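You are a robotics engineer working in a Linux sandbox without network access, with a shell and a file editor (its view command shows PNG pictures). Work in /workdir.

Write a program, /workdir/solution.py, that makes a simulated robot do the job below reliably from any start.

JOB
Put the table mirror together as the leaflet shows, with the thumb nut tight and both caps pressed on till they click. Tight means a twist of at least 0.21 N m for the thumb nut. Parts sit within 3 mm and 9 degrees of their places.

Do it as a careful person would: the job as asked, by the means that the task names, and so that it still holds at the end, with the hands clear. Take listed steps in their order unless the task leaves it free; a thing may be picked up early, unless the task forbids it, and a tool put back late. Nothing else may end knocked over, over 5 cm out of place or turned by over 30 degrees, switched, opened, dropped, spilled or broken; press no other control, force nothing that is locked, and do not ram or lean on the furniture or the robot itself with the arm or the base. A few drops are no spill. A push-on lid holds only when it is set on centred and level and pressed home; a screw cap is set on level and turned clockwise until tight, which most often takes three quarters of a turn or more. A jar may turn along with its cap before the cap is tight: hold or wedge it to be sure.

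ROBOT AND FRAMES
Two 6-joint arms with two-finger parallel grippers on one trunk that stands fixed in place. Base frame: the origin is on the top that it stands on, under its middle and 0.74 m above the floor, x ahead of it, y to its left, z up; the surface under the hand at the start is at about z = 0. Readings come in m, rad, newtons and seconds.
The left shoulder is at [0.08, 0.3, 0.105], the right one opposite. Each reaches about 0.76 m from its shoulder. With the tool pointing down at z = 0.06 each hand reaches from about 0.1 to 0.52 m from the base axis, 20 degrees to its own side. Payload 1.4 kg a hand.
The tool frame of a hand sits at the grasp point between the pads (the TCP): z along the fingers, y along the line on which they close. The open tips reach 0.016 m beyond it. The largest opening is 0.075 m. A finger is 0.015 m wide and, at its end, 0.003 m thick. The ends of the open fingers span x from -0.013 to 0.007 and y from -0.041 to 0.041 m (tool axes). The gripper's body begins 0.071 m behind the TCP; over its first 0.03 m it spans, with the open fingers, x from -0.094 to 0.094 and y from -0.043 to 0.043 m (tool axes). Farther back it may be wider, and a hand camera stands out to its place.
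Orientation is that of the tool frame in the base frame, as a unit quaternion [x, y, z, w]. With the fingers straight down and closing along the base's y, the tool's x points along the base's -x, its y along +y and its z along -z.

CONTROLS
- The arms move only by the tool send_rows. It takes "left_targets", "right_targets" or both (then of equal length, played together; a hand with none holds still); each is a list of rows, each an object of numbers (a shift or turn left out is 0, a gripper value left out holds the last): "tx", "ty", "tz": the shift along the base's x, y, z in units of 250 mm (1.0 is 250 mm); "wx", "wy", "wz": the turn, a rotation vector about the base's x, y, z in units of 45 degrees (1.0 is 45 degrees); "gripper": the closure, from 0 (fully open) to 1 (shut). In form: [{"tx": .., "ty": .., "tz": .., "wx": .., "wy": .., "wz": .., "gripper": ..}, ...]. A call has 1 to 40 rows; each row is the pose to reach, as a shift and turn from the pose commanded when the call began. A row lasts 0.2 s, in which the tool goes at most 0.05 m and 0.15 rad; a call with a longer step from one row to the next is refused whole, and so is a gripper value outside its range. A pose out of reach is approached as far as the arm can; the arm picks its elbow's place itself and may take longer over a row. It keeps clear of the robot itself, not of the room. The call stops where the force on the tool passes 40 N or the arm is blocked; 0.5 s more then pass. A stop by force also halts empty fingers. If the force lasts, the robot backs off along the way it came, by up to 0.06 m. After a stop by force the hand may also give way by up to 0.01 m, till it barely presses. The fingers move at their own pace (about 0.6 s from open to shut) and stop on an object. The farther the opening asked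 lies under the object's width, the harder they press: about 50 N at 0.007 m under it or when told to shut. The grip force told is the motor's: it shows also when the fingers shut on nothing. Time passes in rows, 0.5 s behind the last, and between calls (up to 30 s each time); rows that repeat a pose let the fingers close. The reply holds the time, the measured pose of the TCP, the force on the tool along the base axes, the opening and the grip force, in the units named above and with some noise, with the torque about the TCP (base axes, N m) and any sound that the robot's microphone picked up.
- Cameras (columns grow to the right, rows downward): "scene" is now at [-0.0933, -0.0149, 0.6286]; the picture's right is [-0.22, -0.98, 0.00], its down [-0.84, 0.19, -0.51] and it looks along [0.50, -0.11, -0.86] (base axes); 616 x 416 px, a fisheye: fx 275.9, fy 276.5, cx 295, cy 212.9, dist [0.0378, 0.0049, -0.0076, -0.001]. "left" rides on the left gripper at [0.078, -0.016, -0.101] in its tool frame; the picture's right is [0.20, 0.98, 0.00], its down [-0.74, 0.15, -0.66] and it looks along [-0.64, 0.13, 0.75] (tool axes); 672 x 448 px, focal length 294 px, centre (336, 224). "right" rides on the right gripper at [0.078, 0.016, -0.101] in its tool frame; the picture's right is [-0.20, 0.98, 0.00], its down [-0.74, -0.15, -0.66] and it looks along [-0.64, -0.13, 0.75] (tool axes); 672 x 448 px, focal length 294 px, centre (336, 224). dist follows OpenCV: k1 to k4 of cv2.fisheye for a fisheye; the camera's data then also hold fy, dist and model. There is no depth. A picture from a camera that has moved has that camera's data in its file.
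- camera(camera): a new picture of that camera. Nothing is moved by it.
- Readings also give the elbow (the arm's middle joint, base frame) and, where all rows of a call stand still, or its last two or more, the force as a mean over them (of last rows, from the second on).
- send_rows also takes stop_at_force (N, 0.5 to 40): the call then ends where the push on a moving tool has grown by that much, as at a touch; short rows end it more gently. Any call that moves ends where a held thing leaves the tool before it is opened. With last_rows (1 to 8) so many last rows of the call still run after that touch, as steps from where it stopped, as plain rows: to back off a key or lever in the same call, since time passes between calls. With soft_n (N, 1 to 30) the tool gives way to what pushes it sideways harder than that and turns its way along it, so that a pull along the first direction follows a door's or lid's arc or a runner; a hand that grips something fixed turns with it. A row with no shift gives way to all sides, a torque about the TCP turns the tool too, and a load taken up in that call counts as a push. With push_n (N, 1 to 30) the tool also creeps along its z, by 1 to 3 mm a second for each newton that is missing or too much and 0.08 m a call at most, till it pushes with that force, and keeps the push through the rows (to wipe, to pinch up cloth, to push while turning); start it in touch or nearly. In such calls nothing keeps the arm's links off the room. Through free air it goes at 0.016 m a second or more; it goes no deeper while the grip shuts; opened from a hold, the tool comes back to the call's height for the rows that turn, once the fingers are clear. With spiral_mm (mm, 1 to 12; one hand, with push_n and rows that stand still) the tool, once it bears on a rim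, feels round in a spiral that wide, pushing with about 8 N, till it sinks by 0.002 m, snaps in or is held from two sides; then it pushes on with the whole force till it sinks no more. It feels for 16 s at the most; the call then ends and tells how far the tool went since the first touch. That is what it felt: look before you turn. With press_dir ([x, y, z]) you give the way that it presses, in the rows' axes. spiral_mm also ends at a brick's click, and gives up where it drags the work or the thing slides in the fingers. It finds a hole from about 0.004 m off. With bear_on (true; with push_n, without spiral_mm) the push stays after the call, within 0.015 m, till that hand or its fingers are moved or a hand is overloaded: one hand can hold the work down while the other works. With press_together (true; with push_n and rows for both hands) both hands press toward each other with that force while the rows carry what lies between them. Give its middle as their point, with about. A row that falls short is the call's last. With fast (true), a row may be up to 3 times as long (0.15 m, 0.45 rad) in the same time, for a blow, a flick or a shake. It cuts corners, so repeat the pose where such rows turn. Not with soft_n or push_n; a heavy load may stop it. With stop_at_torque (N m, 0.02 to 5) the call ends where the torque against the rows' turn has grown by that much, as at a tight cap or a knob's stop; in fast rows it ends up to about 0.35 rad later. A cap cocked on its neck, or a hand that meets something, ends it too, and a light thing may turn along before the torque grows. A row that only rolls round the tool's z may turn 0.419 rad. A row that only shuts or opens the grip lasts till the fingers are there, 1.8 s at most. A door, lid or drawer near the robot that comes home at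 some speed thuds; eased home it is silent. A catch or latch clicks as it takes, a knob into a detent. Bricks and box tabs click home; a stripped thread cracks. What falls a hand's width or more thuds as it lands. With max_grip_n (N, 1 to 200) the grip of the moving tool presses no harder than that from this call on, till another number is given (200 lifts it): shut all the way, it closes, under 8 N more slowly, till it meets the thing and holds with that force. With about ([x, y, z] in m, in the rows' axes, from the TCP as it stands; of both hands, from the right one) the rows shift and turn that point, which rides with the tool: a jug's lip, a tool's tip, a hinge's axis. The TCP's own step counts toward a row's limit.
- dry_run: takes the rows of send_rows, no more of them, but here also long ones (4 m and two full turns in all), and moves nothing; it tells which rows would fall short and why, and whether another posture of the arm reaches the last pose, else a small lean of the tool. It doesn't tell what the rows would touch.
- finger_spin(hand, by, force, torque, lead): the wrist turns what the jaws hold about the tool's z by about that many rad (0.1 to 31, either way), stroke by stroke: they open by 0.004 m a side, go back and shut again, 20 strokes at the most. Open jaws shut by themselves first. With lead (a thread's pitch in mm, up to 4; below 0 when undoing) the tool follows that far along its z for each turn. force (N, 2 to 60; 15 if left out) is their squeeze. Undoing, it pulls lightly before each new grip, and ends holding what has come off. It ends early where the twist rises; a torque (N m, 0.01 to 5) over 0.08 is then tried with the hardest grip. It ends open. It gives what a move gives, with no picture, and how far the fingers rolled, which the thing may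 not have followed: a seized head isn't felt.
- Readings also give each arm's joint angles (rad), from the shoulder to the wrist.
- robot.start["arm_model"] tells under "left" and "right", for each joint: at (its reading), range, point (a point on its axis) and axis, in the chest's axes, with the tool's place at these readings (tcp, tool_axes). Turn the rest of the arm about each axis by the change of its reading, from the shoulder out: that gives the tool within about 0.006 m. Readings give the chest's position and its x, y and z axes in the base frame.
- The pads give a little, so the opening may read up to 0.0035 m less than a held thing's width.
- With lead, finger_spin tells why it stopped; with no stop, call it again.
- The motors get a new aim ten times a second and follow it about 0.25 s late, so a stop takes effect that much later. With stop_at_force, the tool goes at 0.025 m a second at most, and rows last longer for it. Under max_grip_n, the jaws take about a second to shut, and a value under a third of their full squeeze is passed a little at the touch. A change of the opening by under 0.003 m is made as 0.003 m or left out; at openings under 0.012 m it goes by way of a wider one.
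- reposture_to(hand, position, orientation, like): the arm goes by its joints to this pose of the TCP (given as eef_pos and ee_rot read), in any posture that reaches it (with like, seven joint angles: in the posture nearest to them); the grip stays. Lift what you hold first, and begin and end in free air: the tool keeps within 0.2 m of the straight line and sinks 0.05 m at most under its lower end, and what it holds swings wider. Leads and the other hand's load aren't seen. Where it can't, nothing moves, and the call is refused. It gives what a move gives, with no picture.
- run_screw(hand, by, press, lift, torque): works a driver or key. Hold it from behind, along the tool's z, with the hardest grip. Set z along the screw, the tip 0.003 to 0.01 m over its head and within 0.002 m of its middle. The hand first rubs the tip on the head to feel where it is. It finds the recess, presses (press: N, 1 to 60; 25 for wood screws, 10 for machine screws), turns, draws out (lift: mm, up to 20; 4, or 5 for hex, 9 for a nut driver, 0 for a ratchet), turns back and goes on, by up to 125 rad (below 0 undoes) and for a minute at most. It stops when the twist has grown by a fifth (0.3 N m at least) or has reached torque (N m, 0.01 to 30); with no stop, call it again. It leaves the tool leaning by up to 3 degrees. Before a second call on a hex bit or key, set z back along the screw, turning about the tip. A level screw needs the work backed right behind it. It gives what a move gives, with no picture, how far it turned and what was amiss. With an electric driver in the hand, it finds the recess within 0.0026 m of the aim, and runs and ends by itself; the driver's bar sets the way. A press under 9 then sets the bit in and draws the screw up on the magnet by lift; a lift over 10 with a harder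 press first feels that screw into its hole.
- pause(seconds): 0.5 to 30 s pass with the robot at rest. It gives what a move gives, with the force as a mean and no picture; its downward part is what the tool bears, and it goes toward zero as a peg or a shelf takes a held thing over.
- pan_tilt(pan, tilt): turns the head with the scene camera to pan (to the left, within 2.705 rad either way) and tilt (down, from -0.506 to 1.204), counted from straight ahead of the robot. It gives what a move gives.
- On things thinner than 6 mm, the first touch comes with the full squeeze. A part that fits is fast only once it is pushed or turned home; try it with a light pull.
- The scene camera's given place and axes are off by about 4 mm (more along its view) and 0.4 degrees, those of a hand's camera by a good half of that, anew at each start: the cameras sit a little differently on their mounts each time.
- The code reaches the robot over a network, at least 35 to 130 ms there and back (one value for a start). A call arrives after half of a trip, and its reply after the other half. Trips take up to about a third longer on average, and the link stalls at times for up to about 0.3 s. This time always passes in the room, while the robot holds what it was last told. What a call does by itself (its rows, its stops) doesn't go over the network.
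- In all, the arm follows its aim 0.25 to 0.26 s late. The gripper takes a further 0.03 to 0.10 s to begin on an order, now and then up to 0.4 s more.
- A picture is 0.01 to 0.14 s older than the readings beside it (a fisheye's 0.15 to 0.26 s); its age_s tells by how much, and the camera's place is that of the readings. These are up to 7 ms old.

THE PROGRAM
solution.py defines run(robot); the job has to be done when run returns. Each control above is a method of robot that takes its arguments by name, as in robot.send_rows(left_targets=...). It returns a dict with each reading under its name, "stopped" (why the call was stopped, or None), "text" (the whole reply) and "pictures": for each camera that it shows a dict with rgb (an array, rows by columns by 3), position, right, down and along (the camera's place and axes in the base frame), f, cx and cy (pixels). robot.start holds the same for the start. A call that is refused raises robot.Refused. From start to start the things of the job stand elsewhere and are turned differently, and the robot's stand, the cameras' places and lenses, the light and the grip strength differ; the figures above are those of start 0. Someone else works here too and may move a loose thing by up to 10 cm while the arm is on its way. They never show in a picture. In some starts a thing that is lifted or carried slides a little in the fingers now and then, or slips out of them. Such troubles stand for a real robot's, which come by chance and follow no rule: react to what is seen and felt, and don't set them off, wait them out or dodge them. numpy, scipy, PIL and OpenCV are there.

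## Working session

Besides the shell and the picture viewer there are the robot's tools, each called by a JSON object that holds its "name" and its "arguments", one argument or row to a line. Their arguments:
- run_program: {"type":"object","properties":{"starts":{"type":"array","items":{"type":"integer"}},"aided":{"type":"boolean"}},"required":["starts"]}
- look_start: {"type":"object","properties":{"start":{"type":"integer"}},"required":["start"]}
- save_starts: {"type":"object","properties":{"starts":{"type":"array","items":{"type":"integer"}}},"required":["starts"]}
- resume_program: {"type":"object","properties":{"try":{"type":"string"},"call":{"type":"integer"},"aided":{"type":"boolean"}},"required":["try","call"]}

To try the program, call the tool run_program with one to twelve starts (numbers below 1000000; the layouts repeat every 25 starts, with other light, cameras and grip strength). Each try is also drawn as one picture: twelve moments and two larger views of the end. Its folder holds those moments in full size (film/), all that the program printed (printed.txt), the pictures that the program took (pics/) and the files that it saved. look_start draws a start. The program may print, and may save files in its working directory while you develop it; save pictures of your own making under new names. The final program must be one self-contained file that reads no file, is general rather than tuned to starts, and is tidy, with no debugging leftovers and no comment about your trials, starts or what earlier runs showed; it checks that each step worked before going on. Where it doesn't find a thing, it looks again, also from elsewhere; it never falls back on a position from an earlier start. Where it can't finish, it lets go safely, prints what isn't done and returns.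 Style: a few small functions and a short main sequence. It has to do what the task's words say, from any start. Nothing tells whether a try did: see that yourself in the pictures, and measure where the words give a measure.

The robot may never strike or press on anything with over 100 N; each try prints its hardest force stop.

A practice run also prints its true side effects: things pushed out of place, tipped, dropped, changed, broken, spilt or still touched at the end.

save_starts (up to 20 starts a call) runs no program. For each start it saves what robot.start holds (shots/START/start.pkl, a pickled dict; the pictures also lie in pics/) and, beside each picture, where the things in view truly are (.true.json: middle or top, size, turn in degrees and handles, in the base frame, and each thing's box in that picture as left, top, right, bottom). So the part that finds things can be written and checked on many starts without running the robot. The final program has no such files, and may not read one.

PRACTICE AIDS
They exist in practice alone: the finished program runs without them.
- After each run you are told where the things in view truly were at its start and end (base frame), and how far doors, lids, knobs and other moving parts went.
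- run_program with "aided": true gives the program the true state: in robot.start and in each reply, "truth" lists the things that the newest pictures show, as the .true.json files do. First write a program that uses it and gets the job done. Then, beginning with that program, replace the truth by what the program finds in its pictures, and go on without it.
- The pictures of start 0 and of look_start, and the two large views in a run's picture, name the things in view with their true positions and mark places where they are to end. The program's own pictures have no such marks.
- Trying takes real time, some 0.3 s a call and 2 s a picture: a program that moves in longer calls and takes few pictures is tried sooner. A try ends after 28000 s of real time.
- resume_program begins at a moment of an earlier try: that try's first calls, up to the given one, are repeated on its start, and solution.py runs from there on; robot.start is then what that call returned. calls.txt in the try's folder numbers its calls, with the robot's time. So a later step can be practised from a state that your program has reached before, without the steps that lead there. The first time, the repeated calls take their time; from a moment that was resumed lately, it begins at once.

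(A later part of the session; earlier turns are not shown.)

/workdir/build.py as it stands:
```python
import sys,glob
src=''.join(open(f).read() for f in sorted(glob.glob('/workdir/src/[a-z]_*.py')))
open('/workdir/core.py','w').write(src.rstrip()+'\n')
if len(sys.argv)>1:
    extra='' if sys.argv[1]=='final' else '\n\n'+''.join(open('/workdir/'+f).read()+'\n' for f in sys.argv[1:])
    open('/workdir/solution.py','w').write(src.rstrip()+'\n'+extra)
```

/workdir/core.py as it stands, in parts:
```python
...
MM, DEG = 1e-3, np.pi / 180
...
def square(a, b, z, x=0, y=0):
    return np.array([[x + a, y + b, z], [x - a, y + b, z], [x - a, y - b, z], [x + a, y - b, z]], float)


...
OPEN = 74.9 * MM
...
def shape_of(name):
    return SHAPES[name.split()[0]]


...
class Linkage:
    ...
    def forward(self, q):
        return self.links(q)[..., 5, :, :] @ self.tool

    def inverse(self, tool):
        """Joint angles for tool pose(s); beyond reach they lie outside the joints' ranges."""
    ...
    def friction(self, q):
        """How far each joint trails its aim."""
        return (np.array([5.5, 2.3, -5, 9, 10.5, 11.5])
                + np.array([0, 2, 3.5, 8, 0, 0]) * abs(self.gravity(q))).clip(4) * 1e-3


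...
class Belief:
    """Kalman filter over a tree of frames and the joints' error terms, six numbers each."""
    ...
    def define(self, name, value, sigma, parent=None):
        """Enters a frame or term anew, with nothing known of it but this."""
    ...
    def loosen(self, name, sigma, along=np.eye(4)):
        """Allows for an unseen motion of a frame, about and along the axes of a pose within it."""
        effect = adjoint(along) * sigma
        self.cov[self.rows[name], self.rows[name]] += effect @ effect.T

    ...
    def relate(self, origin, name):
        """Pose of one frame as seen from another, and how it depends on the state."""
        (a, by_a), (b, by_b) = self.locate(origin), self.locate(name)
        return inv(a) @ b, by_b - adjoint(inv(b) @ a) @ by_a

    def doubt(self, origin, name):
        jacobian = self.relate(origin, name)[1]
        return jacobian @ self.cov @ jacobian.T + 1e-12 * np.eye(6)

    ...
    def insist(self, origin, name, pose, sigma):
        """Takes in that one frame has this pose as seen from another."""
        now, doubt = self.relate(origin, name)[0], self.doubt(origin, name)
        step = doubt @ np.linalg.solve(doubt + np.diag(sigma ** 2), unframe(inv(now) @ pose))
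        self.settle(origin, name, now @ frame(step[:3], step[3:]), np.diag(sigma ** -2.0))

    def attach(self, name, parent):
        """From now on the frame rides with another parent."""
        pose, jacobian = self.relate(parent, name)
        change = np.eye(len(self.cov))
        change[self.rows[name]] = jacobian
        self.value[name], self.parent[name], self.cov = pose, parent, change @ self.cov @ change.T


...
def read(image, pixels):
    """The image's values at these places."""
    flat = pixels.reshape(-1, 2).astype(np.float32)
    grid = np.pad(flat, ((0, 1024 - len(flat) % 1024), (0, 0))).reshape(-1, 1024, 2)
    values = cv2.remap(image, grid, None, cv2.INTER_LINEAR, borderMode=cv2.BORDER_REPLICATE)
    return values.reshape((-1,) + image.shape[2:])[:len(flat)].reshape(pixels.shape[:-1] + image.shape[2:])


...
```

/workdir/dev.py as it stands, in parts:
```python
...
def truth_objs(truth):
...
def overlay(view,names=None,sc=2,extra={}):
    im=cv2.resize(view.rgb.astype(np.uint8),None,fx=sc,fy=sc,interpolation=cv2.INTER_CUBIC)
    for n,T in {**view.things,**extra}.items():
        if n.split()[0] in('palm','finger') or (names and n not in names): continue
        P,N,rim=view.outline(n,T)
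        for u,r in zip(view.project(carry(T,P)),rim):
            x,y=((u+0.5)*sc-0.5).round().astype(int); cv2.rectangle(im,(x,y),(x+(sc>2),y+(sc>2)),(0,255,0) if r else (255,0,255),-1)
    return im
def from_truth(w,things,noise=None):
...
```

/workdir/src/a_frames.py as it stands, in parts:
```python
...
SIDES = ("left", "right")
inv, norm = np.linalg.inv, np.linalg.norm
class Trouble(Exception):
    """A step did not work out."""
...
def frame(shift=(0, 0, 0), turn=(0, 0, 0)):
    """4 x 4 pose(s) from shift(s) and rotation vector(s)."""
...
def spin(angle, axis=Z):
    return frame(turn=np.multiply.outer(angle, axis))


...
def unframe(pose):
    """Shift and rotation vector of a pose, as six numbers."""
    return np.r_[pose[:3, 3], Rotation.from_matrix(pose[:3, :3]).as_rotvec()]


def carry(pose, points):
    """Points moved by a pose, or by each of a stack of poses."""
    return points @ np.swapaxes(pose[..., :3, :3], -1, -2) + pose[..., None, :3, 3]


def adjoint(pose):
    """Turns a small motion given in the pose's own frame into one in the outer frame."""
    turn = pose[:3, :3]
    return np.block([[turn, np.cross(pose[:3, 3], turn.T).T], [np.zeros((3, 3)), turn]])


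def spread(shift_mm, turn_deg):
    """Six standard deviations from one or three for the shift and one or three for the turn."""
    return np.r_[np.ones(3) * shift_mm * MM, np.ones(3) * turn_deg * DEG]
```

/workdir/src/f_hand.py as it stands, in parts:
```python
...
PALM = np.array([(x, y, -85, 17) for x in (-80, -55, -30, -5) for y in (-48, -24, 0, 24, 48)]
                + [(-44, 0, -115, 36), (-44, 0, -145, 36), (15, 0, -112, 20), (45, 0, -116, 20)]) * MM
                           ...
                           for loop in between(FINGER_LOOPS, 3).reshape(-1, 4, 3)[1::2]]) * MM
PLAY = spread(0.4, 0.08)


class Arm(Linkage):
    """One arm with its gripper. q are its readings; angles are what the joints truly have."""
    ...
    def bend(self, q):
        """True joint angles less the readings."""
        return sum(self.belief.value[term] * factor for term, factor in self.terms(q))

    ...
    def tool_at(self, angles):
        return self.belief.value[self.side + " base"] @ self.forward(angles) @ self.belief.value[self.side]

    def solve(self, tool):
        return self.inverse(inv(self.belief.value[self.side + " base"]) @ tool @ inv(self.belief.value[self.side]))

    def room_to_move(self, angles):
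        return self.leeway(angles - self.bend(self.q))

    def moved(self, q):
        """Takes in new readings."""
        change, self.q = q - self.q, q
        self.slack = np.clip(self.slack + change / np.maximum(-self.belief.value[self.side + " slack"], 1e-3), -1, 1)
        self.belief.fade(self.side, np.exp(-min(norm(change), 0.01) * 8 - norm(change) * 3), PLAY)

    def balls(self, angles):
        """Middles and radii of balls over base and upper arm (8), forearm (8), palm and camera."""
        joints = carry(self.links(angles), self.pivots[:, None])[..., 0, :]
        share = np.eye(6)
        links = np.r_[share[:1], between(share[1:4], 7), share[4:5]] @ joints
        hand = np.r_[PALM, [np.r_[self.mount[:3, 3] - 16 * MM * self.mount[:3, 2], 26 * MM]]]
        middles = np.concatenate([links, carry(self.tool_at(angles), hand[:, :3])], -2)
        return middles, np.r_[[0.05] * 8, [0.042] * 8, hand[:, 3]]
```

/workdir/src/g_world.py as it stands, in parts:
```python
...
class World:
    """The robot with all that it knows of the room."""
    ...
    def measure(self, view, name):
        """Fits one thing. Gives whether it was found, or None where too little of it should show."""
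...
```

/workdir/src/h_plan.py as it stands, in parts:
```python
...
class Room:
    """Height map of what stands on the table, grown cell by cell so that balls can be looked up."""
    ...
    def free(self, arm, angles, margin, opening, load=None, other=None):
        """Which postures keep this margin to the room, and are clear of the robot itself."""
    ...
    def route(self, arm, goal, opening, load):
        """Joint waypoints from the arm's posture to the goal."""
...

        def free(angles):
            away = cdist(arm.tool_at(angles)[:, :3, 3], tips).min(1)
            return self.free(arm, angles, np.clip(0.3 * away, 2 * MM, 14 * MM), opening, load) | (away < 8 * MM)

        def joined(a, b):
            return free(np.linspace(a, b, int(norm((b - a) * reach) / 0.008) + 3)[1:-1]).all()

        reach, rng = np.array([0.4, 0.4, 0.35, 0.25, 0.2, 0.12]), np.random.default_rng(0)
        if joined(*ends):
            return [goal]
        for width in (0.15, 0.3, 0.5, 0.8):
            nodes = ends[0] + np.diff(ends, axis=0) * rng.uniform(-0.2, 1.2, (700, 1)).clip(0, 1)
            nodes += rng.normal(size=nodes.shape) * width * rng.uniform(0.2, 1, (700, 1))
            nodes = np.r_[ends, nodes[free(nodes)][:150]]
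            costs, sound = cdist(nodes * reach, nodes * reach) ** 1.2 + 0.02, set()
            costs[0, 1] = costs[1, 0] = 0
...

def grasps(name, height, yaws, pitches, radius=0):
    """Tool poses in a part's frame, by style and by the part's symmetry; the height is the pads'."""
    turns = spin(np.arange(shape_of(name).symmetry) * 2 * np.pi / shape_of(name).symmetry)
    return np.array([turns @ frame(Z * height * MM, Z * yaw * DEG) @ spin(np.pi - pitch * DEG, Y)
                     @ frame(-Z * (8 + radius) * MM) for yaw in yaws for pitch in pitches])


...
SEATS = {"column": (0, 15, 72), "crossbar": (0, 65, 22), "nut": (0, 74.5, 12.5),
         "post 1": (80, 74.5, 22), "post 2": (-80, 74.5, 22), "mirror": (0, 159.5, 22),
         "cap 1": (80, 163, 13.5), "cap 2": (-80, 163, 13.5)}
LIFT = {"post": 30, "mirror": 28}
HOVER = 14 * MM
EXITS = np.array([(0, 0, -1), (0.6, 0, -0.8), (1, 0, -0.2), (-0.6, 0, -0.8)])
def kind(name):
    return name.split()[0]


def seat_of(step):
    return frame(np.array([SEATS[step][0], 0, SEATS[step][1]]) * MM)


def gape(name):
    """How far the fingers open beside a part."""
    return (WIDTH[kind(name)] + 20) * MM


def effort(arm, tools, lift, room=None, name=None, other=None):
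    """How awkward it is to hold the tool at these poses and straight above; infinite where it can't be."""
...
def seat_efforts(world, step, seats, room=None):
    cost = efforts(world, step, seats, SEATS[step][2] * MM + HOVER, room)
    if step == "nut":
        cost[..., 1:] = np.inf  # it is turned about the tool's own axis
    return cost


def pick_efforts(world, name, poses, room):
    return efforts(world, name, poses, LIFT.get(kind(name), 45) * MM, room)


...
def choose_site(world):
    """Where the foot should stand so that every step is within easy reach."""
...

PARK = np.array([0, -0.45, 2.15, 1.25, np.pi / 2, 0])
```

```bash
cd /workdir; python - <<'E'
s=open('/workdir/src/h_plan.py').read()
a=s.index('def grasps('); b=s.index('WIDTH = ')
s=s[:a]+'''def grasps(name, height, yaws, pitches, x=0, back=0):
    """Tool poses in a part's frame, by style and by the part's symmetry; x and height are the pads'."""
    turns = spin(np.arange(shape_of(name).symmetry) * 2 * np.pi / shape_of(name).symmetry)
    return [turns @ frame(np.array([x, 0, height]) * MM, Z * yaw * DEG) @ spin(np.pi - pitch * DEG, Y)
            @ frame(-Z * (8 + back) * MM) for yaw in yaws for pitch in pitches]


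GRASPS = {name: np.array(styles) for name, styles in {
    "foot": grasps("foot", 50, range(0, 180, 20), (0, 20, 35)),
    "column": grasps("column", 33, [15], (0, 15, 30, 45)),
    "crossbar": grasps("crossbar", 9.5, [0], (0, 12, 24, 36, -15, -30))
    + grasps("crossbar", 18, range(0, 360, 90), (0, 20, 40), x=80),
    "nut": grasps("nut", 11, [15], (0, 20, 35, 45)),
    "post": grasps("post", 42, [0, 90], (0, 15, 25, 35, 45, -20, -35)),
    "mirror": grasps("mirror", 0, [0], (0, 15, 25, 35, 45, -20, -35), back=8)
    + grasps("mirror", 0, [0], (25, 40, 55, -30), back=35),
    "cap": grasps("cap", 10, [0], (15, 22, 30, 38, 45, -20, -32)),
}.items()}
FIT_STYLES = {"crossbar": 6, "nut": 1}  # their other grasps only serve to bring them nearer
'''+s[b:]
s=s.replace('''    if step == "nut":
        cost[..., 1:] = np.inf  # it is turned about the tool's own axis
''','''    cost[..., FIT_STYLES.get(step, 99):] = np.inf
''')
s=s.replace('LIFT.get(kind(name), 45)','LIFT.get(kind(name), 12)').replace('HOVER = 14','HOVER = 10').replace('"post": 30, "mirror": 28','"post": 28, "mirror": 22')
s=s.replace('PARK = np.array([0, -0.45, 2.15, 1.25, np.pi / 2, 0])','PARK = np.array([0, -0.55, 1.95, 1.35, np.pi / 2, 0])')
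open('/workdir/src/h_plan.py','w').write(s)
s=open('/workdir/src/f_hand.py').read()
s=s.replace('''        hand = np.r_[PALM, [np.r_[self.mount[:3, 3] - 16 * MM * self.mount[:3, 2], 26 * MM]]]
''','''        hand = np.r_[PALM, np.c_[carry(self.mount, square(9, 9, -12) * MM), [14 * MM] * 4]]
''')
open('/workdir/src/f_hand.py','w').write(s)
E
python build.py; timeout 550 python t_site.py "range(25)"
```

```text
[[-0.92  0.    0.38  0.22]
 [ 0.    1.    0.    0.3 ]
 [-0.38  0.   -0.92  0.19]
 [ 0.    0.    0.    1.  ]]
0 [True, True] 4.5s [ 0.12 -0.07] 90 move col R15 1.2|cro R12 1.2|nut R0 1.4|pos L25 1.3|pos R25 1.3|mir R35 1.6|cap R30 1.5|cap R38 1.4
1 no place on the table suits all steps {'foot': np.float64(0.6), 'column': np.float64(0.6), 'crossbar': np.float64(0.6), 'post 1': np.float64(0.5), 'post 2': np.float64(0.6), 'mirror': np.float64(0.9), 'nut': np.float64(0.6), 'cap 1': np.float64(0.7), 'cap 2': np.float64(0.8)}
2 no place on the table suits all steps {'foot': np.float64(0.7), 'column': np.float64(0.6), 'crossbar': np.float64(0.5), 'post 1': np.float64(0.6), 'post 2': np.float64(0.7), 'mirror': np.float64(1.0), 'nut': np.float64(0.6), 'cap 1': np.float64(0.7), 'cap 2': np.float64(1.0)}
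3 [True, True] 5.1s [ 0.2  -0.07] 90 move col R15 1.1|cro R12 1.0|nut relay|pos L25 1.2|pos R25 1.3|mir R35 1.5|cap R30 1.2|cap R38 1.4
4 no place on the table suits all steps {'foot': np.float64(0.5), 'column': np.float64(0.7), 'crossbar': np.float64(0.5), 'post 1': np.float64(0.7), 'post 2': np.float64(0.7), 'mirror': np.float64(0.8), 'nut': np.float64(0.6), 'cap 1': np.float64(0.7), 'cap 2': np.float64(0.7)}
5 [True, True] 3.9s [0.28 0.25] 0 move col L15 1.4|cro L12 0.9|nut L0 1.6|pos L25 1.3|pos L35 1.2|mir L55 1.7|cap L30 1.6|cap L38 1.2
6 [True, True] 5.5s [ 0.28 -0.25] 0 move col R15 1.2|cro R12 1.3|nut R0 1.1|pos R35 1.5|pos R35 1.4|mir R45 1.6|cap R30 1.5|cap relay
7 [True, True] 2.5s [ 0.12 -0.02] 90 move col R15 1.1|cro L12 1.1|nut R0 1.2|pos L25 1.3|pos R35 1.5|mir R25 1.5|cap L30 1.3|cap R38 1.4
8 [True, True] 7.7s [ 0.12 -0.07] 90 move col R15 0.9|cro L12 1.2|nut R0 1.1|pos L25 1.4|pos R35 1.5|mir R25 1.5|cap R30 1.6|cap R38 1.3
9 [True, True] 7.2s [0.18 0.08] 90 move col L15 1.1|cro L12 1.1|nut L0 1.4|pos L25 1.3|pos L25 1.4|mir L55 1.8|cap R38 1.4|cap R22 1.9
10 no place on the table suits all steps {'foot': np.float64(0.7), 'column': np.float64(0.4), 'crossbar': np.float64(0.5), 'post 1': np.float64(0.6), 'post 2': np.float64(0.7), 'mirror': np.float64(0.7), 'nut': np.float64(0.8), 'cap 1': np.float64(0.4), 'cap 2': np.float64(0.6)}
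11 [True, True] 5.0s [0.12 0.05] 90 move col L15 1.3|cro relay|nut L0 1.6|pos L25 1.2|pos L25 1.4|mir L55 1.8|cap L38 1.4|cap R38 1.3
12 [True, True] 7.2s [0.12 0.1 ] 90 move col L15 1.2|cro L12 1.2|nut relay!!|pos L35 1.2|pos L25 1.3|mir R40 1.8|cap R38 1.8|cap R30 1.4
13 [True, True] 2.7s [ 0.12 -0.05] 90 move col R15 1.2|cro R12 1.0|nut R0 1.4|pos L25 1.2|pos R35 1.4|mir R40 1.6|cap R38 1.6|cap R38 1.5
14 [True, True] 6.1s [ 0.28 -0.25] 0 move col R15 1.1|cro R0 1.3|nut R0 1.4|pos R25 1.5|pos R25 1.5|mir R45 1.6|cap R30 1.4|cap relay!!
15 [True, True] 7.1s [ 0.12 -0.05] 90 move col R15 1.5|cro R24 1.4|nut R0 1.4|pos L25 1.2|pos R25 1.3|mir R40 1.6|cap R30 1.6|cap R38 1.1
16 [False, True] 3.9s [ 0.3  -0.25] 0 move col R15 1.2|cro relay|nut R0 1.4|pos R25 1.3|pos R25 1.2|mir R40 1.5|cap R30 1.5|cap R45 1.3
17 [True, True] 7.8s [ 0.12 -0.07] 90 move col L15 1.4|cro L12 1.3|nut relay|pos L25 1.2|pos R35 1.4|mir R45 1.6|cap R30 1.3|cap R38 1.4
18 no place on the table suits all steps {'foot': np.float64(0.8), 'column': np.float64(0.6), 'crossbar': np.float64(0.4), 'post 1': np.float64(0.5), 'post 2': np.float64(0.5), 'mirror': np.float64(1.1), 'nut': np.float64(0.7), 'cap 1': np.float64(1.0), 'cap 2': np.float64(0.9)}
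19 [True, True] 4.8s [ 0.12 -0.02] 90 move col R15 1.2|cro L24 1.2|nut relay|pos L25 1.1|pos R25 1.4|mir R40 1.7|cap L30 1.7|cap R38 1.3
20 [True, True] 8.1s [0.15 0.05] 90 move col L15 1.1|cro L12 1.4|nut L0 1.9|pos L25 1.2|pos L25 1.5|mir R25 1.7|cap R30 1.5|cap R30 1.2
21 [True, True] 7.4s [0.12 0.03] 90 move col R15 1.5|cro L12 1.0|nut R0 1.6|pos L25 1.2|pos L25 1.5|mir R25 1.6|cap L38 1.3|cap R30 1.4
22 [False, True] 6.6s [ 0.12 -0.07] 90 move col R15 1.2|cro L12 1.2|nut R0 1.3|pos L25 1.2|pos R35 1.2|mir R35 1.4|cap R30 1.4|cap R38 1.4
23 [True, True] 3.7s [ 0.12 -0.05] 90 move col R15 1.3|cro L12 1.3|nut R0 1.1|pos L25 1.3|pos R35 1.4|mir R25 1.5|cap R30 1.3|cap R38 1.1
24 [True, True] 3.3s [0.12 0.  ] 90 move col L15 1.2|cro R12 1.0|nut R0 1.5|pos L25 1.1|pos L25 1.4|mir R40 1.7|cap R30 1.4|cap R38 1.2
```

```bash
cd /workdir; cat >> src/g_world.py <<'E'
    def look(self, camera):
        """Takes a picture and measures the parts in it. Gives for each whether it is where believed."""
        view = self.last_view = self.view(camera, self.robot.camera(camera=camera)["pictures"][camera])
        distance = {name: norm(view.things[name][:3, 3]) for name in self.parts}
        names = [name for name in self.parts if camera == "scene" or distance[name] < 0.4 and name != "leaflet"]
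        names.sort(key=lambda name: -len(shape_of(name).paint) / distance[name] ** 2)
        return {name: self.measure(view, name) for name in names}

    # ------------------------------------------------------------ moving

    def take(self, reply):
        """Takes in the readings of a reply."""
        for side, arm in self.arms.items():
            tool = arm.forward(np.array(reply[side + "_joint angles"])[arm.used])
            tool[:3, 3] = reply[side + "_eef_pos"]
            arm.moved(arm.inverse(tool))
            arm.opening = reply[side + "_grip_width"]
        return reply

    def follow(self, arm, path, opening=None, press=False, **options):
        """Leads an arm through true joint angles, aiming ahead of each joint by its friction."""
        anchor = arm.angles() + arm.pressed
        path, headings = np.r_[[anchor], path], [arm.heading]
        for angles in path[1:]:
            turned = (abs(angles - anchor) > 5e-4) | ((angles - anchor) * headings[-1] > 0)
            headings.append(np.where(turned, np.sign(angles - anchor), headings[-1]))
            anchor = np.where(turned, angles, anchor)
        slack = self.belief.value[arm.side + " slack"]
        aims = path - arm.bend(path) + slack * (arm.slack - headings) + arm.friction(path) * headings
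        aims = arm.forward(np.clip(aims, arm.limits[:, 0] + 0.004, arm.limits[:, 1] - 0.004))
        poses = [aims[0]]
        for aim in aims[1:]:
            poses += list(line(poses[-1], aim, 0.045))
        poses += poses[-1:] * 2
        for first in range(0, len(poses) - 1, 40):
            origin, rows = poses[first], []
            for pose in poses[first + 1:first + 41]:
                row = np.r_[(pose - origin)[:3, 3] / 0.25, unframe(pose @ inv(origin))[3:] / (45 * DEG)]
                rows.append(dict(zip(("tx", "ty", "tz", "wx", "wy", "wz"), row.tolist())))
            if opening is not None:
                rows[0]["gripper"] = float(np.clip(1 - opening / OPEN, 0, 1))
            reply = self.take(self.robot.send_rows(**{arm.side + "_targets": rows}, **options))
            if reply["stopped"]:
                break
        far = abs(np.diff(path, axis=0)).sum(0) > 0.02
        arm.heading, arm.slack = headings[-1], np.where(far, headings[-1], arm.slack)
        arm.pressed = (path[-1] - arm.angles()) * press
        return reply

    def glide(self, arm, goal, pace=0.015, **options):
        """Moves the tool straight to a true pose."""
        path = arm.solve(line(arm.tool_at(arm.angles() + arm.pressed), goal, pace))
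        if arm.room_to_move(path).min() < 0.01:
            raise Trouble(f"the {arm.side} arm is at the end of its reach")
        return self.follow(arm, path, **options)

    def grip(self, arm, opening, **options):
        row = {"gripper": float(np.clip(1 - opening / OPEN, 0, 1))}
        return self.take(self.robot.send_rows(**{arm.side + "_targets": [row] * 3}, **options))

    def travel(self, arm, goal, opening=None):
        """Takes an arm round all obstacles to these joint angles."""
        load = arm.held and carry(self.belief.relate(arm.side, arm.held)[0], shape_of(arm.held).points[::12])
        widths = {arm.opening, opening or arm.opening}
        stops = [arm.angles()] + Room(self, self.poses(arm.held)).route(arm, goal, list(widths), load)
        path = []
        for a, b in zip(stops, stops[1:]):
            path += list(np.linspace(a, b, int(norm((b - a) * REACH) / 0.03) + 2)[1:]) + [b]
        return self.follow(arm, path, opening)


E
python - <<'E'
s=open('/workdir/src/a_frames.py').read()
s=s.replace('''def adjoint(pose):''','''def line(start, end, pace):
    """Poses from just after the start to the end, at most this far apart."""
    step = unframe(inv(start) @ end)
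    shares = np.linspace(0, 1, 2 + int(max(norm(step[:3]) / pace, norm(step[3:]) / 0.13)))[1:, None]
    return start @ frame(shares * step[:3], shares * step[3:])


def adjoint(pose):''')
open('/workdir/src/a_frames.py','w').write(s)
s=open('/workdir/src/h_plan.py').read()
s=s.replace("reach, rng = np.array([0.4, 0.4, 0.35, 0.25, 0.2, 0.12]), np.random.default_rng(0)","rng = np.random.default_rng(0)").replace('* reach','* REACH')
open('/workdir/src/h_plan.py','w').write(s)
s=open('/workdir/src/f_hand.py').read()
s=s.replace("PLAY = spread(0.4, 0.08)","PLAY = spread(0.4, 0.08)\nREACH = np.array([0.4, 0.4, 0.35, 0.25, 0.2, 0.12])  # about how far a turn of each joint moves the hand")
open('/workdir/src/f_hand.py','w').write(s)
E
cat > src/i_skills.py <<'E'
# ---------------------------------------------------------------- handling

def doorway(world, arm, tool, name):
    """A pose from which the open hand can go straight to a grasp, and to which it can withdraw."""
    room = Room(world, world.poses(name))
    whole = Room(world, world.poses())
    for margin, depth in itertools.product((0.012, 0.006, 0.002), (0.04, 0.055, 0.07, 0.085, 0.1)):
        for way in np.r_[EXITS, [tool[2, :3]]]:
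            path = arm.solve(line(tool, tool @ frame(way * depth), 0.008))
            if (arm.room_to_move(path).min() > 0.06 and room.free(arm, path, 2 * MM, gape(name)).all()
                    and whole.free(arm, path, 2 * MM, gape(name)).all()
                    and whole.free(arm, path[-1:], margin, [0, gape(name), OPEN]).all()):
                return tool @ frame(way * depth)
    return tool @ frame(-Z * 0.03)


def best_tool(world, arm, name, style, pose, lift, room):
    tools = pose @ GRASPS[kind(name)][style]
    return tools[np.argmin(effort(arm, tools, lift, room, name))]


def pick(world, arm, name, style):
    belief = world.belief
    lift = LIFT.get(kind(name), 12) * MM

    def grasp():
        return best_tool(world, arm, name, style, belief.pose(name), lift, Room(world, world.poses(name)))

    door = doorway(world, arm, grasp(), name)
    world.travel(arm, arm.solve(door), OPEN)
    world.look(arm.side)
    tool = grasp()
    door = doorway(world, arm, tool, name)
    if norm(unframe(inv(door) @ belief.pose(arm.side)) * [1, 1, 1, 0.05, 0.05, 0.05]) > 0.004:
        world.travel(arm, arm.solve(door), OPEN)
        world.look(arm.side)
    hold = inv(belief.pose(name)) @ grasp()
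    world.grip(arm, gape(name))
    world.glide(arm, frame(Z * 0.003) @ belief.pose(name) @ hold)
    for _ in range(4):
        world.look(arm.side)
        error = unframe(inv(belief.pose(arm.side)) @ belief.pose(name) @ hold)
        log('pick err', error)
        if norm(error[:3]) < 0.9 * MM and norm(error[3:]) < 1.5 * DEG:
            break
        world.glide(arm, belief.pose(name) @ hold)
    world.grip(arm, 0)
    log('width', arm.opening)
    belief.attach(name, arm.side)
    arm.held = name
    belief.loosen(name, spread([0.5, 2, 0.5], [3, 1, 3]), hold)
    between_pads = belief.value[name] @ hold
    step = unframe(between_pads) * [1, 0, 1, 0, 1, 0]
    belief.insist(arm.side, name, frame(step[:3], step[3:]) @ inv(hold), spread(5, 10))
    world.look(arm.side)
    log('in hand', unframe(belief.value[name] @ hold))
    world.glide(arm, frame(Z * lift) @ belief.pose(arm.side), pace=0.008)
    belief.loosen(name, spread([0.5, 0.1, 0.5], [0.3, 1.5, 0.3]), hold)
    world.look(arm.side)
    log('in hand', unframe(belief.value[name] @ hold))


E
cat >> dev.py <<'E'
import threading,os,sys
T00=time.time()
def watchdog(sec):
    def bye(): print('WATCHDOG',flush=True); os._exit(1)
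    t=threading.Timer(sec,bye); t.daemon=True; t.start()
def log(*a):
    out=[]
    for x in a:
        if isinstance(x,np.ndarray) and x.shape==(6,): x=(x*np.r_[[1e3]*3,[1/DEG]*3]).round(1)
        out.append(x)
    print(f'[{Proxy.n}]',*out,flush=True)
class Proxy:
    n=0
    def __init__(s,robot): s.r=robot; s.start=robot.start; s.Refused=robot.Refused; s.truth=None
    def __getattr__(s,k):
        f=getattr(s.r,k)
        def g(**kw):
            o=f(**kw); Proxy.n+=1
            if o.get('truth'): s.truth=o['truth']
            if k!='camera': s.last=o
            t=o.get('text','')
            if k not in('camera','dry_run'):
                extra=[l for l in t.split('\n') if l and not re.match(r'(t|left_.*|right_.*|chest.*|head.*|truth.*):',l)]
                if o.get('stopped') or extra: log(k,'STOP' if o.get('stopped') else '',o.get('stopped') or '',' | '.join(extra)[:600])
            return o
        return g
def state(w):
    b=w.belief
    return dict(n=Proxy.n,b=(b.value,b.parent,b.rows,b.cov),w={k:v for k,v in w.__dict__.items() if k not in('robot','belief','arms','last_view','last')},arms={s:{k:v for k,v in a.__dict__.items() if k!='belief'} for s,a in w.arms.items()})
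def checkpoint(w,label,**extra):
    import gzip; pickle.dump({**state(w),**extra},gzip.open(f'ck_{label}.pkl','wb',1)); log('CHECKPOINT',label)
def restore(robot,path):
    import gzip; d=pickle.load(gzip.open(path)); w=World.__new__(World); w.__dict__.update(d['w']); w.robot=robot; b=w.belief=Belief(); b.value,b.parent,b.rows,b.cov=d['b']; w.arms={}
    for s,v in d['arms'].items(): a=Arm.__new__(Arm); a.__dict__.update(v); a.belief=b; w.arms[s]=b.arms[s]=a
    Proxy.n=d['n']; w.extra=d; return w
_look,_measure=World.look,World.measure
def measure_(w,view,name):
    r=_measure(w,view,name)
    if r is not None and hasattr(w,'notes'): w.notes.append(f"{'' if r else '!'}{name[:3]}{name[-1] if ' ' in name else ''} {w.last[0]:.2f}/{w.last[1]}")
    return r
def look_(w,camera):
    w.notes=[]; r=_look(w,camera); log('look',camera[0],' '.join(w.notes))
    cv2.imwrite(f'ov_{Proxy.n:03d}.jpg',overlay(w.last_view)[::-1 if camera!='scene' else 1,::-1 if camera!='scene' else 1,::-1],[1,88]); return r
World.look,World.measure=look_,measure_
E
cat > exp1.py <<'E'
def option(w,name,costs):
    a,k=np.unravel_index(costs.argmin(),costs.shape); log(name,SIDES[a],'style',k,costs.min()); return w.arms[SIDES[a]],k
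def goal_of(w,arm,name,target):
    b=w.belief; now=b.pose(name); n=shape_of(name).symmetry; yaw=unframe(inv(target)@now)[5]
    if n<12: yaw=round(yaw*n/2/np.pi)*2*np.pi/n
    return target@spin(yaw)
def steer(w,arm,name,target,tol=0.3,n=6):
    b=w.belief
    for i in range(n):
        b.loosen(name,spread(0.1,0.1)); w.look(arm.side); g=goal_of(w,arm,name,target()); e=unframe(inv(g)@b.pose(name))
        log('steer',e,'sd',np.sqrt(np.diag(b.doubt('foot',name))))
        if norm(e[:2])<tol*MM and abs(e[2])<1.2*MM and norm(e[3:])<1*DEG or i==n-1: break
        w.glide(arm,g@inv(b.relate(arm.side,name)[0]))
def release(w,arm,name,parent,pose,sigma):
    b=w.belief; w.grip(arm,gape(name)); arm.held=None
    b.define(name,pose,sigma,parent); door=doorway(w,arm,b.pose(arm.side),name); w.glide(arm,door); w.look(arm.side)
def begin(robot):
    w=World(robot); b=w.belief; from_truth(w,robot.start['truth'])
    for side,arm in w.arms.items():
        v=w.view(side,robot.start['pictures'][side]); v.things={}; log('hand',w.measure(v,'hand '+side),w.last[:2])
    for side,arm in w.arms.items():
        w.travel(arm,PARK); log('park',(arm.angles()-PARK).round(4).tolist())
    w.look('scene')
    return w
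def run(robot):
    watchdog(1500); robot=Proxy(robot); w=begin(robot); b=w.belief
    site=choose_site(w); log('site',unframe(site))
    room=Room(w,w.poses('foot'))
    arm,k=option(w,'foot',pick_efforts(w,'foot',b.pose('foot'),room)+pick_efforts(w,'foot',site,room))
    pick(w,arm,'foot',k)
    tool=best_tool(w,arm,'foot',k,site,0.012,room); w.travel(arm,arm.solve(frame(Z*0.012)@tool))
    steer(w,arm,'foot',lambda:frame(Z*0.005)@site,2,2)
    w.glide(arm,frame(-Z*0.002)@goal_of(w,arm,'foot',site)@inv(b.relate(arm.side,'foot')[0]),pace=0.003); e=unframe(b.pose('foot')); log('down',e)
    release(w,arm,'foot',None,frame(e[:3]*[1,1,0],Z*e[5]),spread([2,2,0.1],[0.1,0.1,2]))
    checkpoint(w,'foot')
    name='column'; seat=lambda:b.pose('foot')@seat_of(name); room=Room(w,w.poses(name))
    last=arm; arm,k=option(w,name,pick_efforts(w,name,b.pose(name),room)+seat_efforts(w,name,seat(),room))
    if last is not arm: w.travel(last,PARK)
    pick(w,arm,name,k); top=SEATS[name][2]*MM
    tool=best_tool(w,arm,name,k,seat(),top+HOVER,room); w.travel(arm,arm.solve(frame(Z*(top+HOVER))@tool))
    steer(w,arm,name,lambda:frame(Z*(top+0.003))@seat())
    checkpoint(w,'column_above')
    g=goal_of(w,arm,name,seat())
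    for z in (top-0.004,top-0.015,top-0.035,0.02,0.002,-0.003):
        w.glide(arm,frame(Z*z)@g@inv(b.relate(arm.side,name)[0]),pace=0.004,press=True); e=unframe(inv(g)@b.pose(name)); log('insert',round(z*1e3),e,robot.last[arm.side+'_ft_force'])
        if e[2]-z>0.008: break
    w.look(arm.side); log(unframe(inv(goal_of(w,arm,name,seat()))@b.pose(name)))
    checkpoint(w,'column_in')
E
python build.py dev.py exp1.py
```

```text
(no output)
```

{"name": "run_program", "arguments": {
  "starts": [0],
  "aided": true
}}

```text
start 0: the program ran to its end; ended at 79 s after 55 calls; force stops 0; side effects: tm foot is still touched; picture: runs/010_start0/film.png
truly, at the start (base frame, m): mirror foot middle [0.185, -0.196, 0.044], turned -16.0 degrees; cream column middle [0.365, -0.129, 0.025], turned -31.0 degrees; crossbar middle [0.136, 0.051, 0.016], turned -50.0 degrees; forked post middle [0.243, 0.035, 0.059], turned -45.0 degrees; forked post middle [0.289, -0.012, 0.059], turned -45.0 degrees; round mirror middle [0.591, -0.314, 0.08], turned -45.0 degrees; thumb nut middle [0.469, -0.347, 0.008], turned -103.0 degrees; post cap middle [0.487, -0.452, 0.009], turned -33.0 degrees; post cap middle [0.393, -0.305, 0.009], turned -77.0 degrees; leaflet middle [0.563, 0.046, 0.133], turned -47.0 degrees
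truly, at the end (base frame, m): mirror foot middle [0.124, -0.076, 0.044], turned 90.0 degrees; cream column middle [0.441, -0.074, 0.025], turned -37.0 degrees; crossbar middle [0.136, 0.051, 0.016], turned -50.0 degrees; forked post middle [0.243, 0.035, 0.059], turned -45.0 degrees; forked post middle [0.289, -0.012, 0.059], turned -45.0 degrees; round mirror middle [0.591, -0.314, 0.08], turned -45.0 degrees; post cap middle [0.487, -0.452, 0.009], turned -33.0 degrees; leaflet middle [0.563, 0.046, 0.133], turned -47.0 degrees
36] send_rows   right joints allow a turn about the tool's z of: [1.92, -2.443]
[36] width 0.0
[37] look r rac 0.89/149 !col 0.04/154 cap2 0.94/85 nut 0.92/89
[37] in hand [ 0.3  0.4 -0.3  0.  -0.1 -0.1]
[38] send_rows   right joints allow a turn about the tool's z of: [1.92, -2.443]
[39] look r rac 0.93/152 !col 0.07/156 cap2 0.92/96 nut 0.90/103
[39] in hand [ 0.2  0.3 -0.3  0.  -0.1 -0.1]
[40] send_rows   right joints allow a turn about the tool's z of: [2.269, -2.094]
[41] look r foo 1.00/114 !col 0.15/142 cro 0.85/136 hol 0.87/149 !pos2 0.58/160 pos1 0.78/104
[41] steer [-1.7 -0.9  8.4  0.2 -0.1 -0. ] sd [2.1 2.1 0.9 2.3 2.3 3.4]
[42] send_rows   right joints allow a turn about the tool's z of: [2.269, -2.094]
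[43] look r foo 1.00/114 !col 0.10/152 cro 0.83/137 hol 0.87/150 pos2 0.64/164 pos1 0.82/99
[43] steer [ 0.5 -1.2  0.7  0.  -0.3 -0. ] sd [2.1 2.1 0.9 2.3 2.3 3.4]
[44] send_rows   right joints allow a turn about the tool's z of: [2.094, -2.269]
[45] look r foo 1.00/113 !col 0.04/157 cro 0.83/135 hol 0.87/151 pos2 0.72/147 pos1 0.84/104
[45] steer [-0.3  1.   0.1  0.1 -0.1 -0. ] sd [2.1 2.1 0.9 2.3 2.3 3.4]
[46] send_rows   right joints allow a turn about the tool's z of: [2.269, -2.094]
[47] look r foo 1.00/114 !col 0.07/161 cro 0.82/136 hol 0.90/150 !pos2 0.64/166 pos1 0.82/96
[47] steer [ 1.5 -1.  -0.5 -0.   0.1 -0. ] sd [2.1 2.1 0.9 2.3 2.3 3.4]
[48] send_rows   right joints allow a turn about the tool's z of: [2.094, -2.269]
[49] look r foo 1.00/113 !col 0.05/163 cro 0.82/137 hol 0.88/151 pos2 0.68/146 pos1 0.83/106
[49] steer [-1.1  1.3  0.3 -0.1  0.1 -0. ] sd [2.1 2.1 0.9 2.3 2.3 3.4]
[50] send_rows   right joints allow a turn about the tool's z of: [2.269, -2.094]
[51] look r foo 1.00/115 !col 0.12/126 cro 0.85/137 hol 0.88/154 !pos2 0.60/163 pos1 0.83/96
[51] steer [ 0.1 -1.1 -1.4  0.   0.  -0. ] sd [2.1 2.1 0.9 2.3 2.3 3.4]
[51] CHECKPOINT column_above
[52] send_rows   right joints allow a turn about the tool's z of: [2.094, -2.269]
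[52] insert 68 [ 1.5  1.6 70.1  0.1 -0.2  0.1] [0.5, -1.2, 1.8]
[53] send_rows   right joints allow a turn about the tool's z of: [2.094, -2.269]
[53] insert 57 [ 1.   2.  58.7 -0.  -0.1  0.1] [1.2, -0.5, 0.6]
[54] send_rows   right joints allow a turn about the tool's z of: [2.094, -2.269]
[54] insert 37 [-0.5  0.8 47.5 -0.  -0.1  0.2] [0.1, -1.3, 13.1]
[55] look r foo 1.00/127 cro 0.85/134 hol 0.91/136 !col 0.14/144 pos2 0.64/176 pos1 0.91/60
[55] [-1.6 -0.3 48.   0.  -0.1 -0. ]
[55] CHECKPOINT column_in
```

```bash
cd /workdir; grep -v "joints allow" runs/010_start0/printed.txt | head -48; ls runs/010_start0
```

```text
[0] hand True (np.float64(0.8908214659830346), np.int64(371))
[0] hand True (np.float64(0.93984566290899), np.int64(359))
[1] park [-0.0026, 0.0043, 0.0005, 0.0035, 0.0014, -0.0029]
[2] park [-0.0, 0.0005, 0.0025, 0.0004, 0.0014, -0.0036]
[3] look s lea 0.98/237 foo 0.91/103 !cro 0.55/136 hol 0.80/80 !pos1 0.58/36 rac 0.82/106 !pos2 0.63/38 !mir 0.54/29 col 0.70/37 cap2 0.80/31 nut 0.91/24
[3] site [125. -75.   0.   0.   0.  90.]
[3] foot right style 6 0.907025643762868
[5] look r foo 1.00/188 hol 0.84/77 cro 0.92/67 pos1 0.91/125 col 0.92/98
[7] look r foo 1.00/183 hol 0.86/76 cro 0.96/67 pos1 0.89/138 col 0.89/98 cap2 0.82/17
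[10] look r foo 0.99/168 hol 0.96/115 cro 0.90/41 pos2 0.79/263 pos1 0.93/70 !col 0.59/64 cap2 0.93/75
[10] pick err [ 0.1  0.5  2.8  0.   0.2 -0.2]
[12] look r foo 0.99/168 hol 0.95/116 cro 0.88/41 pos2 0.88/115 pos1 0.93/70 !col 0.63/63 cap2 0.93/75
[12] pick err [ 0.7 -0.   1.9  0.1  0.2 -0.1]
[14] look r foo 0.99/167 hol 0.94/112 cro 0.87/40 pos2 0.86/112 pos1 0.93/68 !col 0.58/60 cap2 0.92/75
[14] pick err [ 0.5 -0.3 -0.2  0.1  0.2  0. ]
[15] width 0.0094
[16] look r foo 0.99/166 hol 0.94/133 pos2 0.85/109 cro 0.88/41 pos1 0.93/67 cap2 0.91/74
[16] in hand [ 0.4  1.  -0.   1.   0.2 -0. ]
[18] look r foo 0.99/166 hol 0.93/134 pos2 0.78/119 cro 0.83/44 pos1 0.92/77 col 0.86/14 cap2 0.94/77
[18] in hand [ 0.3  1.  -0.   1.   0.2 -0. ]
[20] look r foo 0.90/167 hol 0.92/97 pos1 0.95/87 cro 0.96/113
[20] steer [-7.2  4.5  5.8  0.4  0.5  0.2] sd [0. 0. 0. 0. 0. 0.]
[22] look r foo 0.92/167 hol 0.91/100 pos1 0.95/93 cro 0.96/105
[22] steer [-0.  -1.1  0.7 -0.1 -0.  -0.1] sd [0. 0. 0. 0. 0. 0.]
[23] down [123.2 -72.1   0.4  -0.1   0.   89.6]
[26] look r foo 0.99/173 hol 0.90/137 pos2 0.93/80 pos1 0.85/143 cro 0.96/103
[26] CHECKPOINT foot
[26] column right style 1 1.1958494905966397
[28] look r hol 0.84/22 !col 0.00/170 mir 0.90/38 cap2 0.92/136 nut 0.83/98
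[31] look r rac 0.88/133 !col 0.01/206 cap2 0.94/84 nut 0.92/88
[31] pick err [-0.1 -1.   2.1 -0.  -0.3  0.2]
[33] look r rac 0.87/135 !col 0.01/208 cap2 0.95/81 nut 0.87/86
[33] pick err [ 0.3 -0.5  1.   0.1 -0.1  0.2]
[35] look r rac 0.87/131 !col 0.00/211 cap2 0.95/81 nut 0.87/88
[35] pick err [ 0.1  0.3 -0.5  0.1 -0.1 -0.1]
[36] width 0.0
[37] look r rac 0.89/149 !col 0.04/154 cap2 0.94/85 nut 0.92/89
[37] in hand [ 0.3  0.4 -0.3  0.  -0.1 -0.1]
[39] look r rac 0.93/152 !col 0.07/156 cap2 0.92/96 nut 0.90/103
[39] in hand [ 0.2  0.3 -0.3  0.  -0.1 -0.1]
[41] look r foo 1.00/114 !col 0.15/142 cro 0.85/136 hol 0.87/149 !pos2 0.58/160 pos1 0.78/104
[41] steer [-1.7 -0.9  8.4  0.2 -0.1 -0. ] sd [2.1 2.1 0.9 2.3 2.3 3.4]
[43] look r foo 1.00/114 !col 0.10/152 cro 0.83/137 hol 0.87/150 pos2 0.64/164 pos1 0.82/99
[43] steer [ 0.5 -1.2  0.7  0.  -0.3 -0. ] sd [2.1 2.1 0.9 2.3 2.3 3.4]
[45] look r foo 1.00/113 !col 0.04/157 cro 0.83/135 hol 0.87/151 pos2 0.72/147 pos1 0.84/104
[45] steer [-0.3  1.   0.1  0.1 -0.1 -0. ] sd [2.1 2.1 0.9 2.3 2.3 3.4]
[47] look r foo 1.00/114 !col 0.07/161 cro 0.82/136 hol 0.90/150 !pos2 0.64/166 pos1 0.82/96
[47] steer [ 1.5 -1.  -0.5 -0.   0.1 -0. ] sd [2.1 2.1 0.9 2.3 2.3 3.4]
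calls.txt
ck_column_above.pkl
ck_column_in.pkl
ck_foot.pkl
film
film.png
ov_003.jpg
ov_005.jpg
ov_007.jpg
ov_010.jpg
ov_012.jpg
ov_014.jpg
ov_016.jpg
ov_018.jpg
ov_020.jpg
ov_022.jpg
ov_026.jpg
ov_028.jpg
ov_031.jpg
ov_033.jpg
ov_035.jpg
ov_037.jpg
ov_039.jpg
ov_041.jpg
ov_043.jpg
ov_045.jpg
ov_047.jpg
ov_049.jpg
ov_051.jpg
ov_055.jpg
pics
printed.txt
solution.py
```

View /workdir/runs/010_start0/film.png

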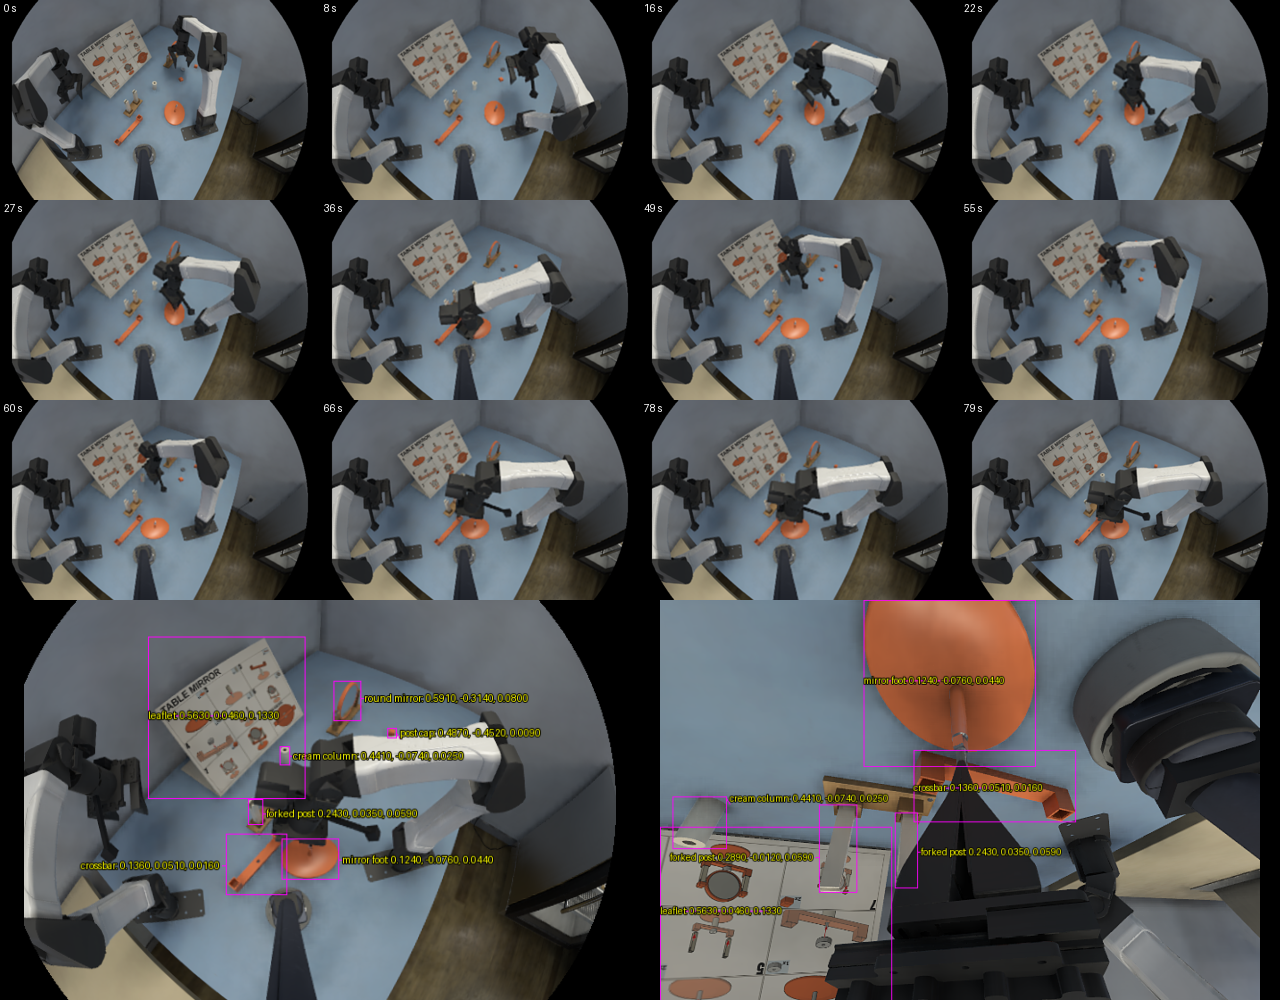

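```bash
cd /workdir; python - <<'E'
s=open('/workdir/dev.py').read()
s=s.replace("""extra=[l for l in t.split('\\n') if l and not re.match(r'(t|left_.*|right_.*|chest.*|head.*|truth.*):',l)]""","""extra=[l for l in t.split('\\n') if l and not re.match(r'(t|left_.*|right_.*|chest.*|head.*|truth.*):',l) and 'joints allow' not in l]""")
s+='''
_follow=World.follow
def follow_(w,arm,path,*a,**k):
    a0,h0,p0=arm.angles(),arm.heading.copy(),arm.pressed.copy(); r=_follow(w,arm,path,*a,**k)
    with open('mov.txt','a') as f: f.write(repr(dict(n=Proxy.n,side=arm.side,press=bool(k.get('press') or p0.any()),a0=a0.round(5).tolist(),goal=np.round(path[-1],5).tolist(),a1=arm.angles().round(5).tolist(),h0=h0.tolist(),h1=arm.heading.tolist(),fr=arm.friction(a0).round(5).tolist(),F=r[arm.side+'_ft_force'],M=r[arm.side+'_moment']))+'\\n')
    return r
World.follow=follow_
def relocate(w,name):
    TO=truth_objs(w.robot.truth); b=w.belief
    c=[T for n,T in TO.items() if kind(n)==kind(name) and all(norm((T-b.pose(o))[:3,3])>0.015 for o in w.parts if o!=name and kind(o)==kind(n))]
    T=min(c,key=lambda T:norm((T-b.pose(name))[:3,3])); log('RELOCATE',name,unframe(T)); b.define(name,T,spread([3,3,0.1],[0.1,0.1,3]))
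'''
open('/workdir/dev.py','w').write(s)
s=open('/workdir/src/i_skills.py').read()
s=s.replace('''    world.look(arm.side)
    tool = grasp()
''','''    if world.look(arm.side)[name] is False:
        world.travel(arm, PARK)
        world.look("scene")
        relocate(world, name)
        return pick(world, arm, name, style)
    tool = grasp()
''')
s=s.replace("world.glide(arm, frame(Z * 0.003) @ belief.pose(name) @ hold)","world.glide(arm, frame(Z * 0.001) @ belief.pose(name) @ hold)")
open('/workdir/src/i_skills.py','w').write(s)
s=open('/workdir/exp1.py').read()
a=s.index('def run(robot)')
open('/workdir/exp.py','w').write(s[:a]+'''def fetch(w,name,step=None):
    b=w.belief; step=step or name; seat=lambda:b.pose('foot')@seat_of(step); room=Room(w,w.poses(name))
    arm,k=option(w,name,pick_efforts(w,name,b.pose(name),room)+seat_efforts(w,step,seat(),room))
    for a in w.arms.values():
        if a is not arm and norm(a.angles()-PARK)>0.1: w.travel(a,PARK)
    pick(w,arm,name,k); top=SEATS[step][2]*MM
    tool=best_tool(w,arm,name,k,seat(),top+HOVER,room); w.travel(arm,arm.solve(frame(Z*(top+HOVER))@tool))
    b.loosen('foot',spread([1,1,0],[0,0,1]))
    steer(w,arm,name,lambda:frame(Z*(top+0.003))@seat())
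    checkpoint(w,step.replace(' ','')+'_above'); return arm
def descend(w,arm,name,step,zs):
    b=w.belief; g=goal_of(w,arm,name,b.pose('foot')@seat_of(step))
    for z in zs:
        z=z*MM; w.glide(arm,frame(Z*z)@g@inv(b.relate(arm.side,name)[0]),pace=0.004,press=True); e=unframe(inv(g)@b.pose(name)); log('insert',round(z*1e3),e,w.robot.last[arm.side+'_ft_force'])
        if e[2]-z>0.006: break
    w.look(arm.side); log('seen',unframe(inv(goal_of(w,arm,name,b.pose('foot')@seat_of(step)))@b.pose(name)))
''')
open('/workdir/exp2.py','w').write('''def run(robot):
    watchdog(1500); robot=Proxy(robot); w=restore(robot,'/workdir/runs/010_start0/ck_foot.pkl'); b=w.belief
    arm=fetch(w,'column')
    descend(w,arm,'column','column',(68,64,58,48,40,20,2,-3))
    checkpoint(w,'column_in')
''')
E
python build.py dev.py exp.py exp2.py; sed -n 24,28p runs/010_start0/calls.txt
```

```text
24 40.7 s send_rows
25 42.5 s send_rows
26 42.6 s camera
27 49.4 s send_rows
28 49.5 s camera
```

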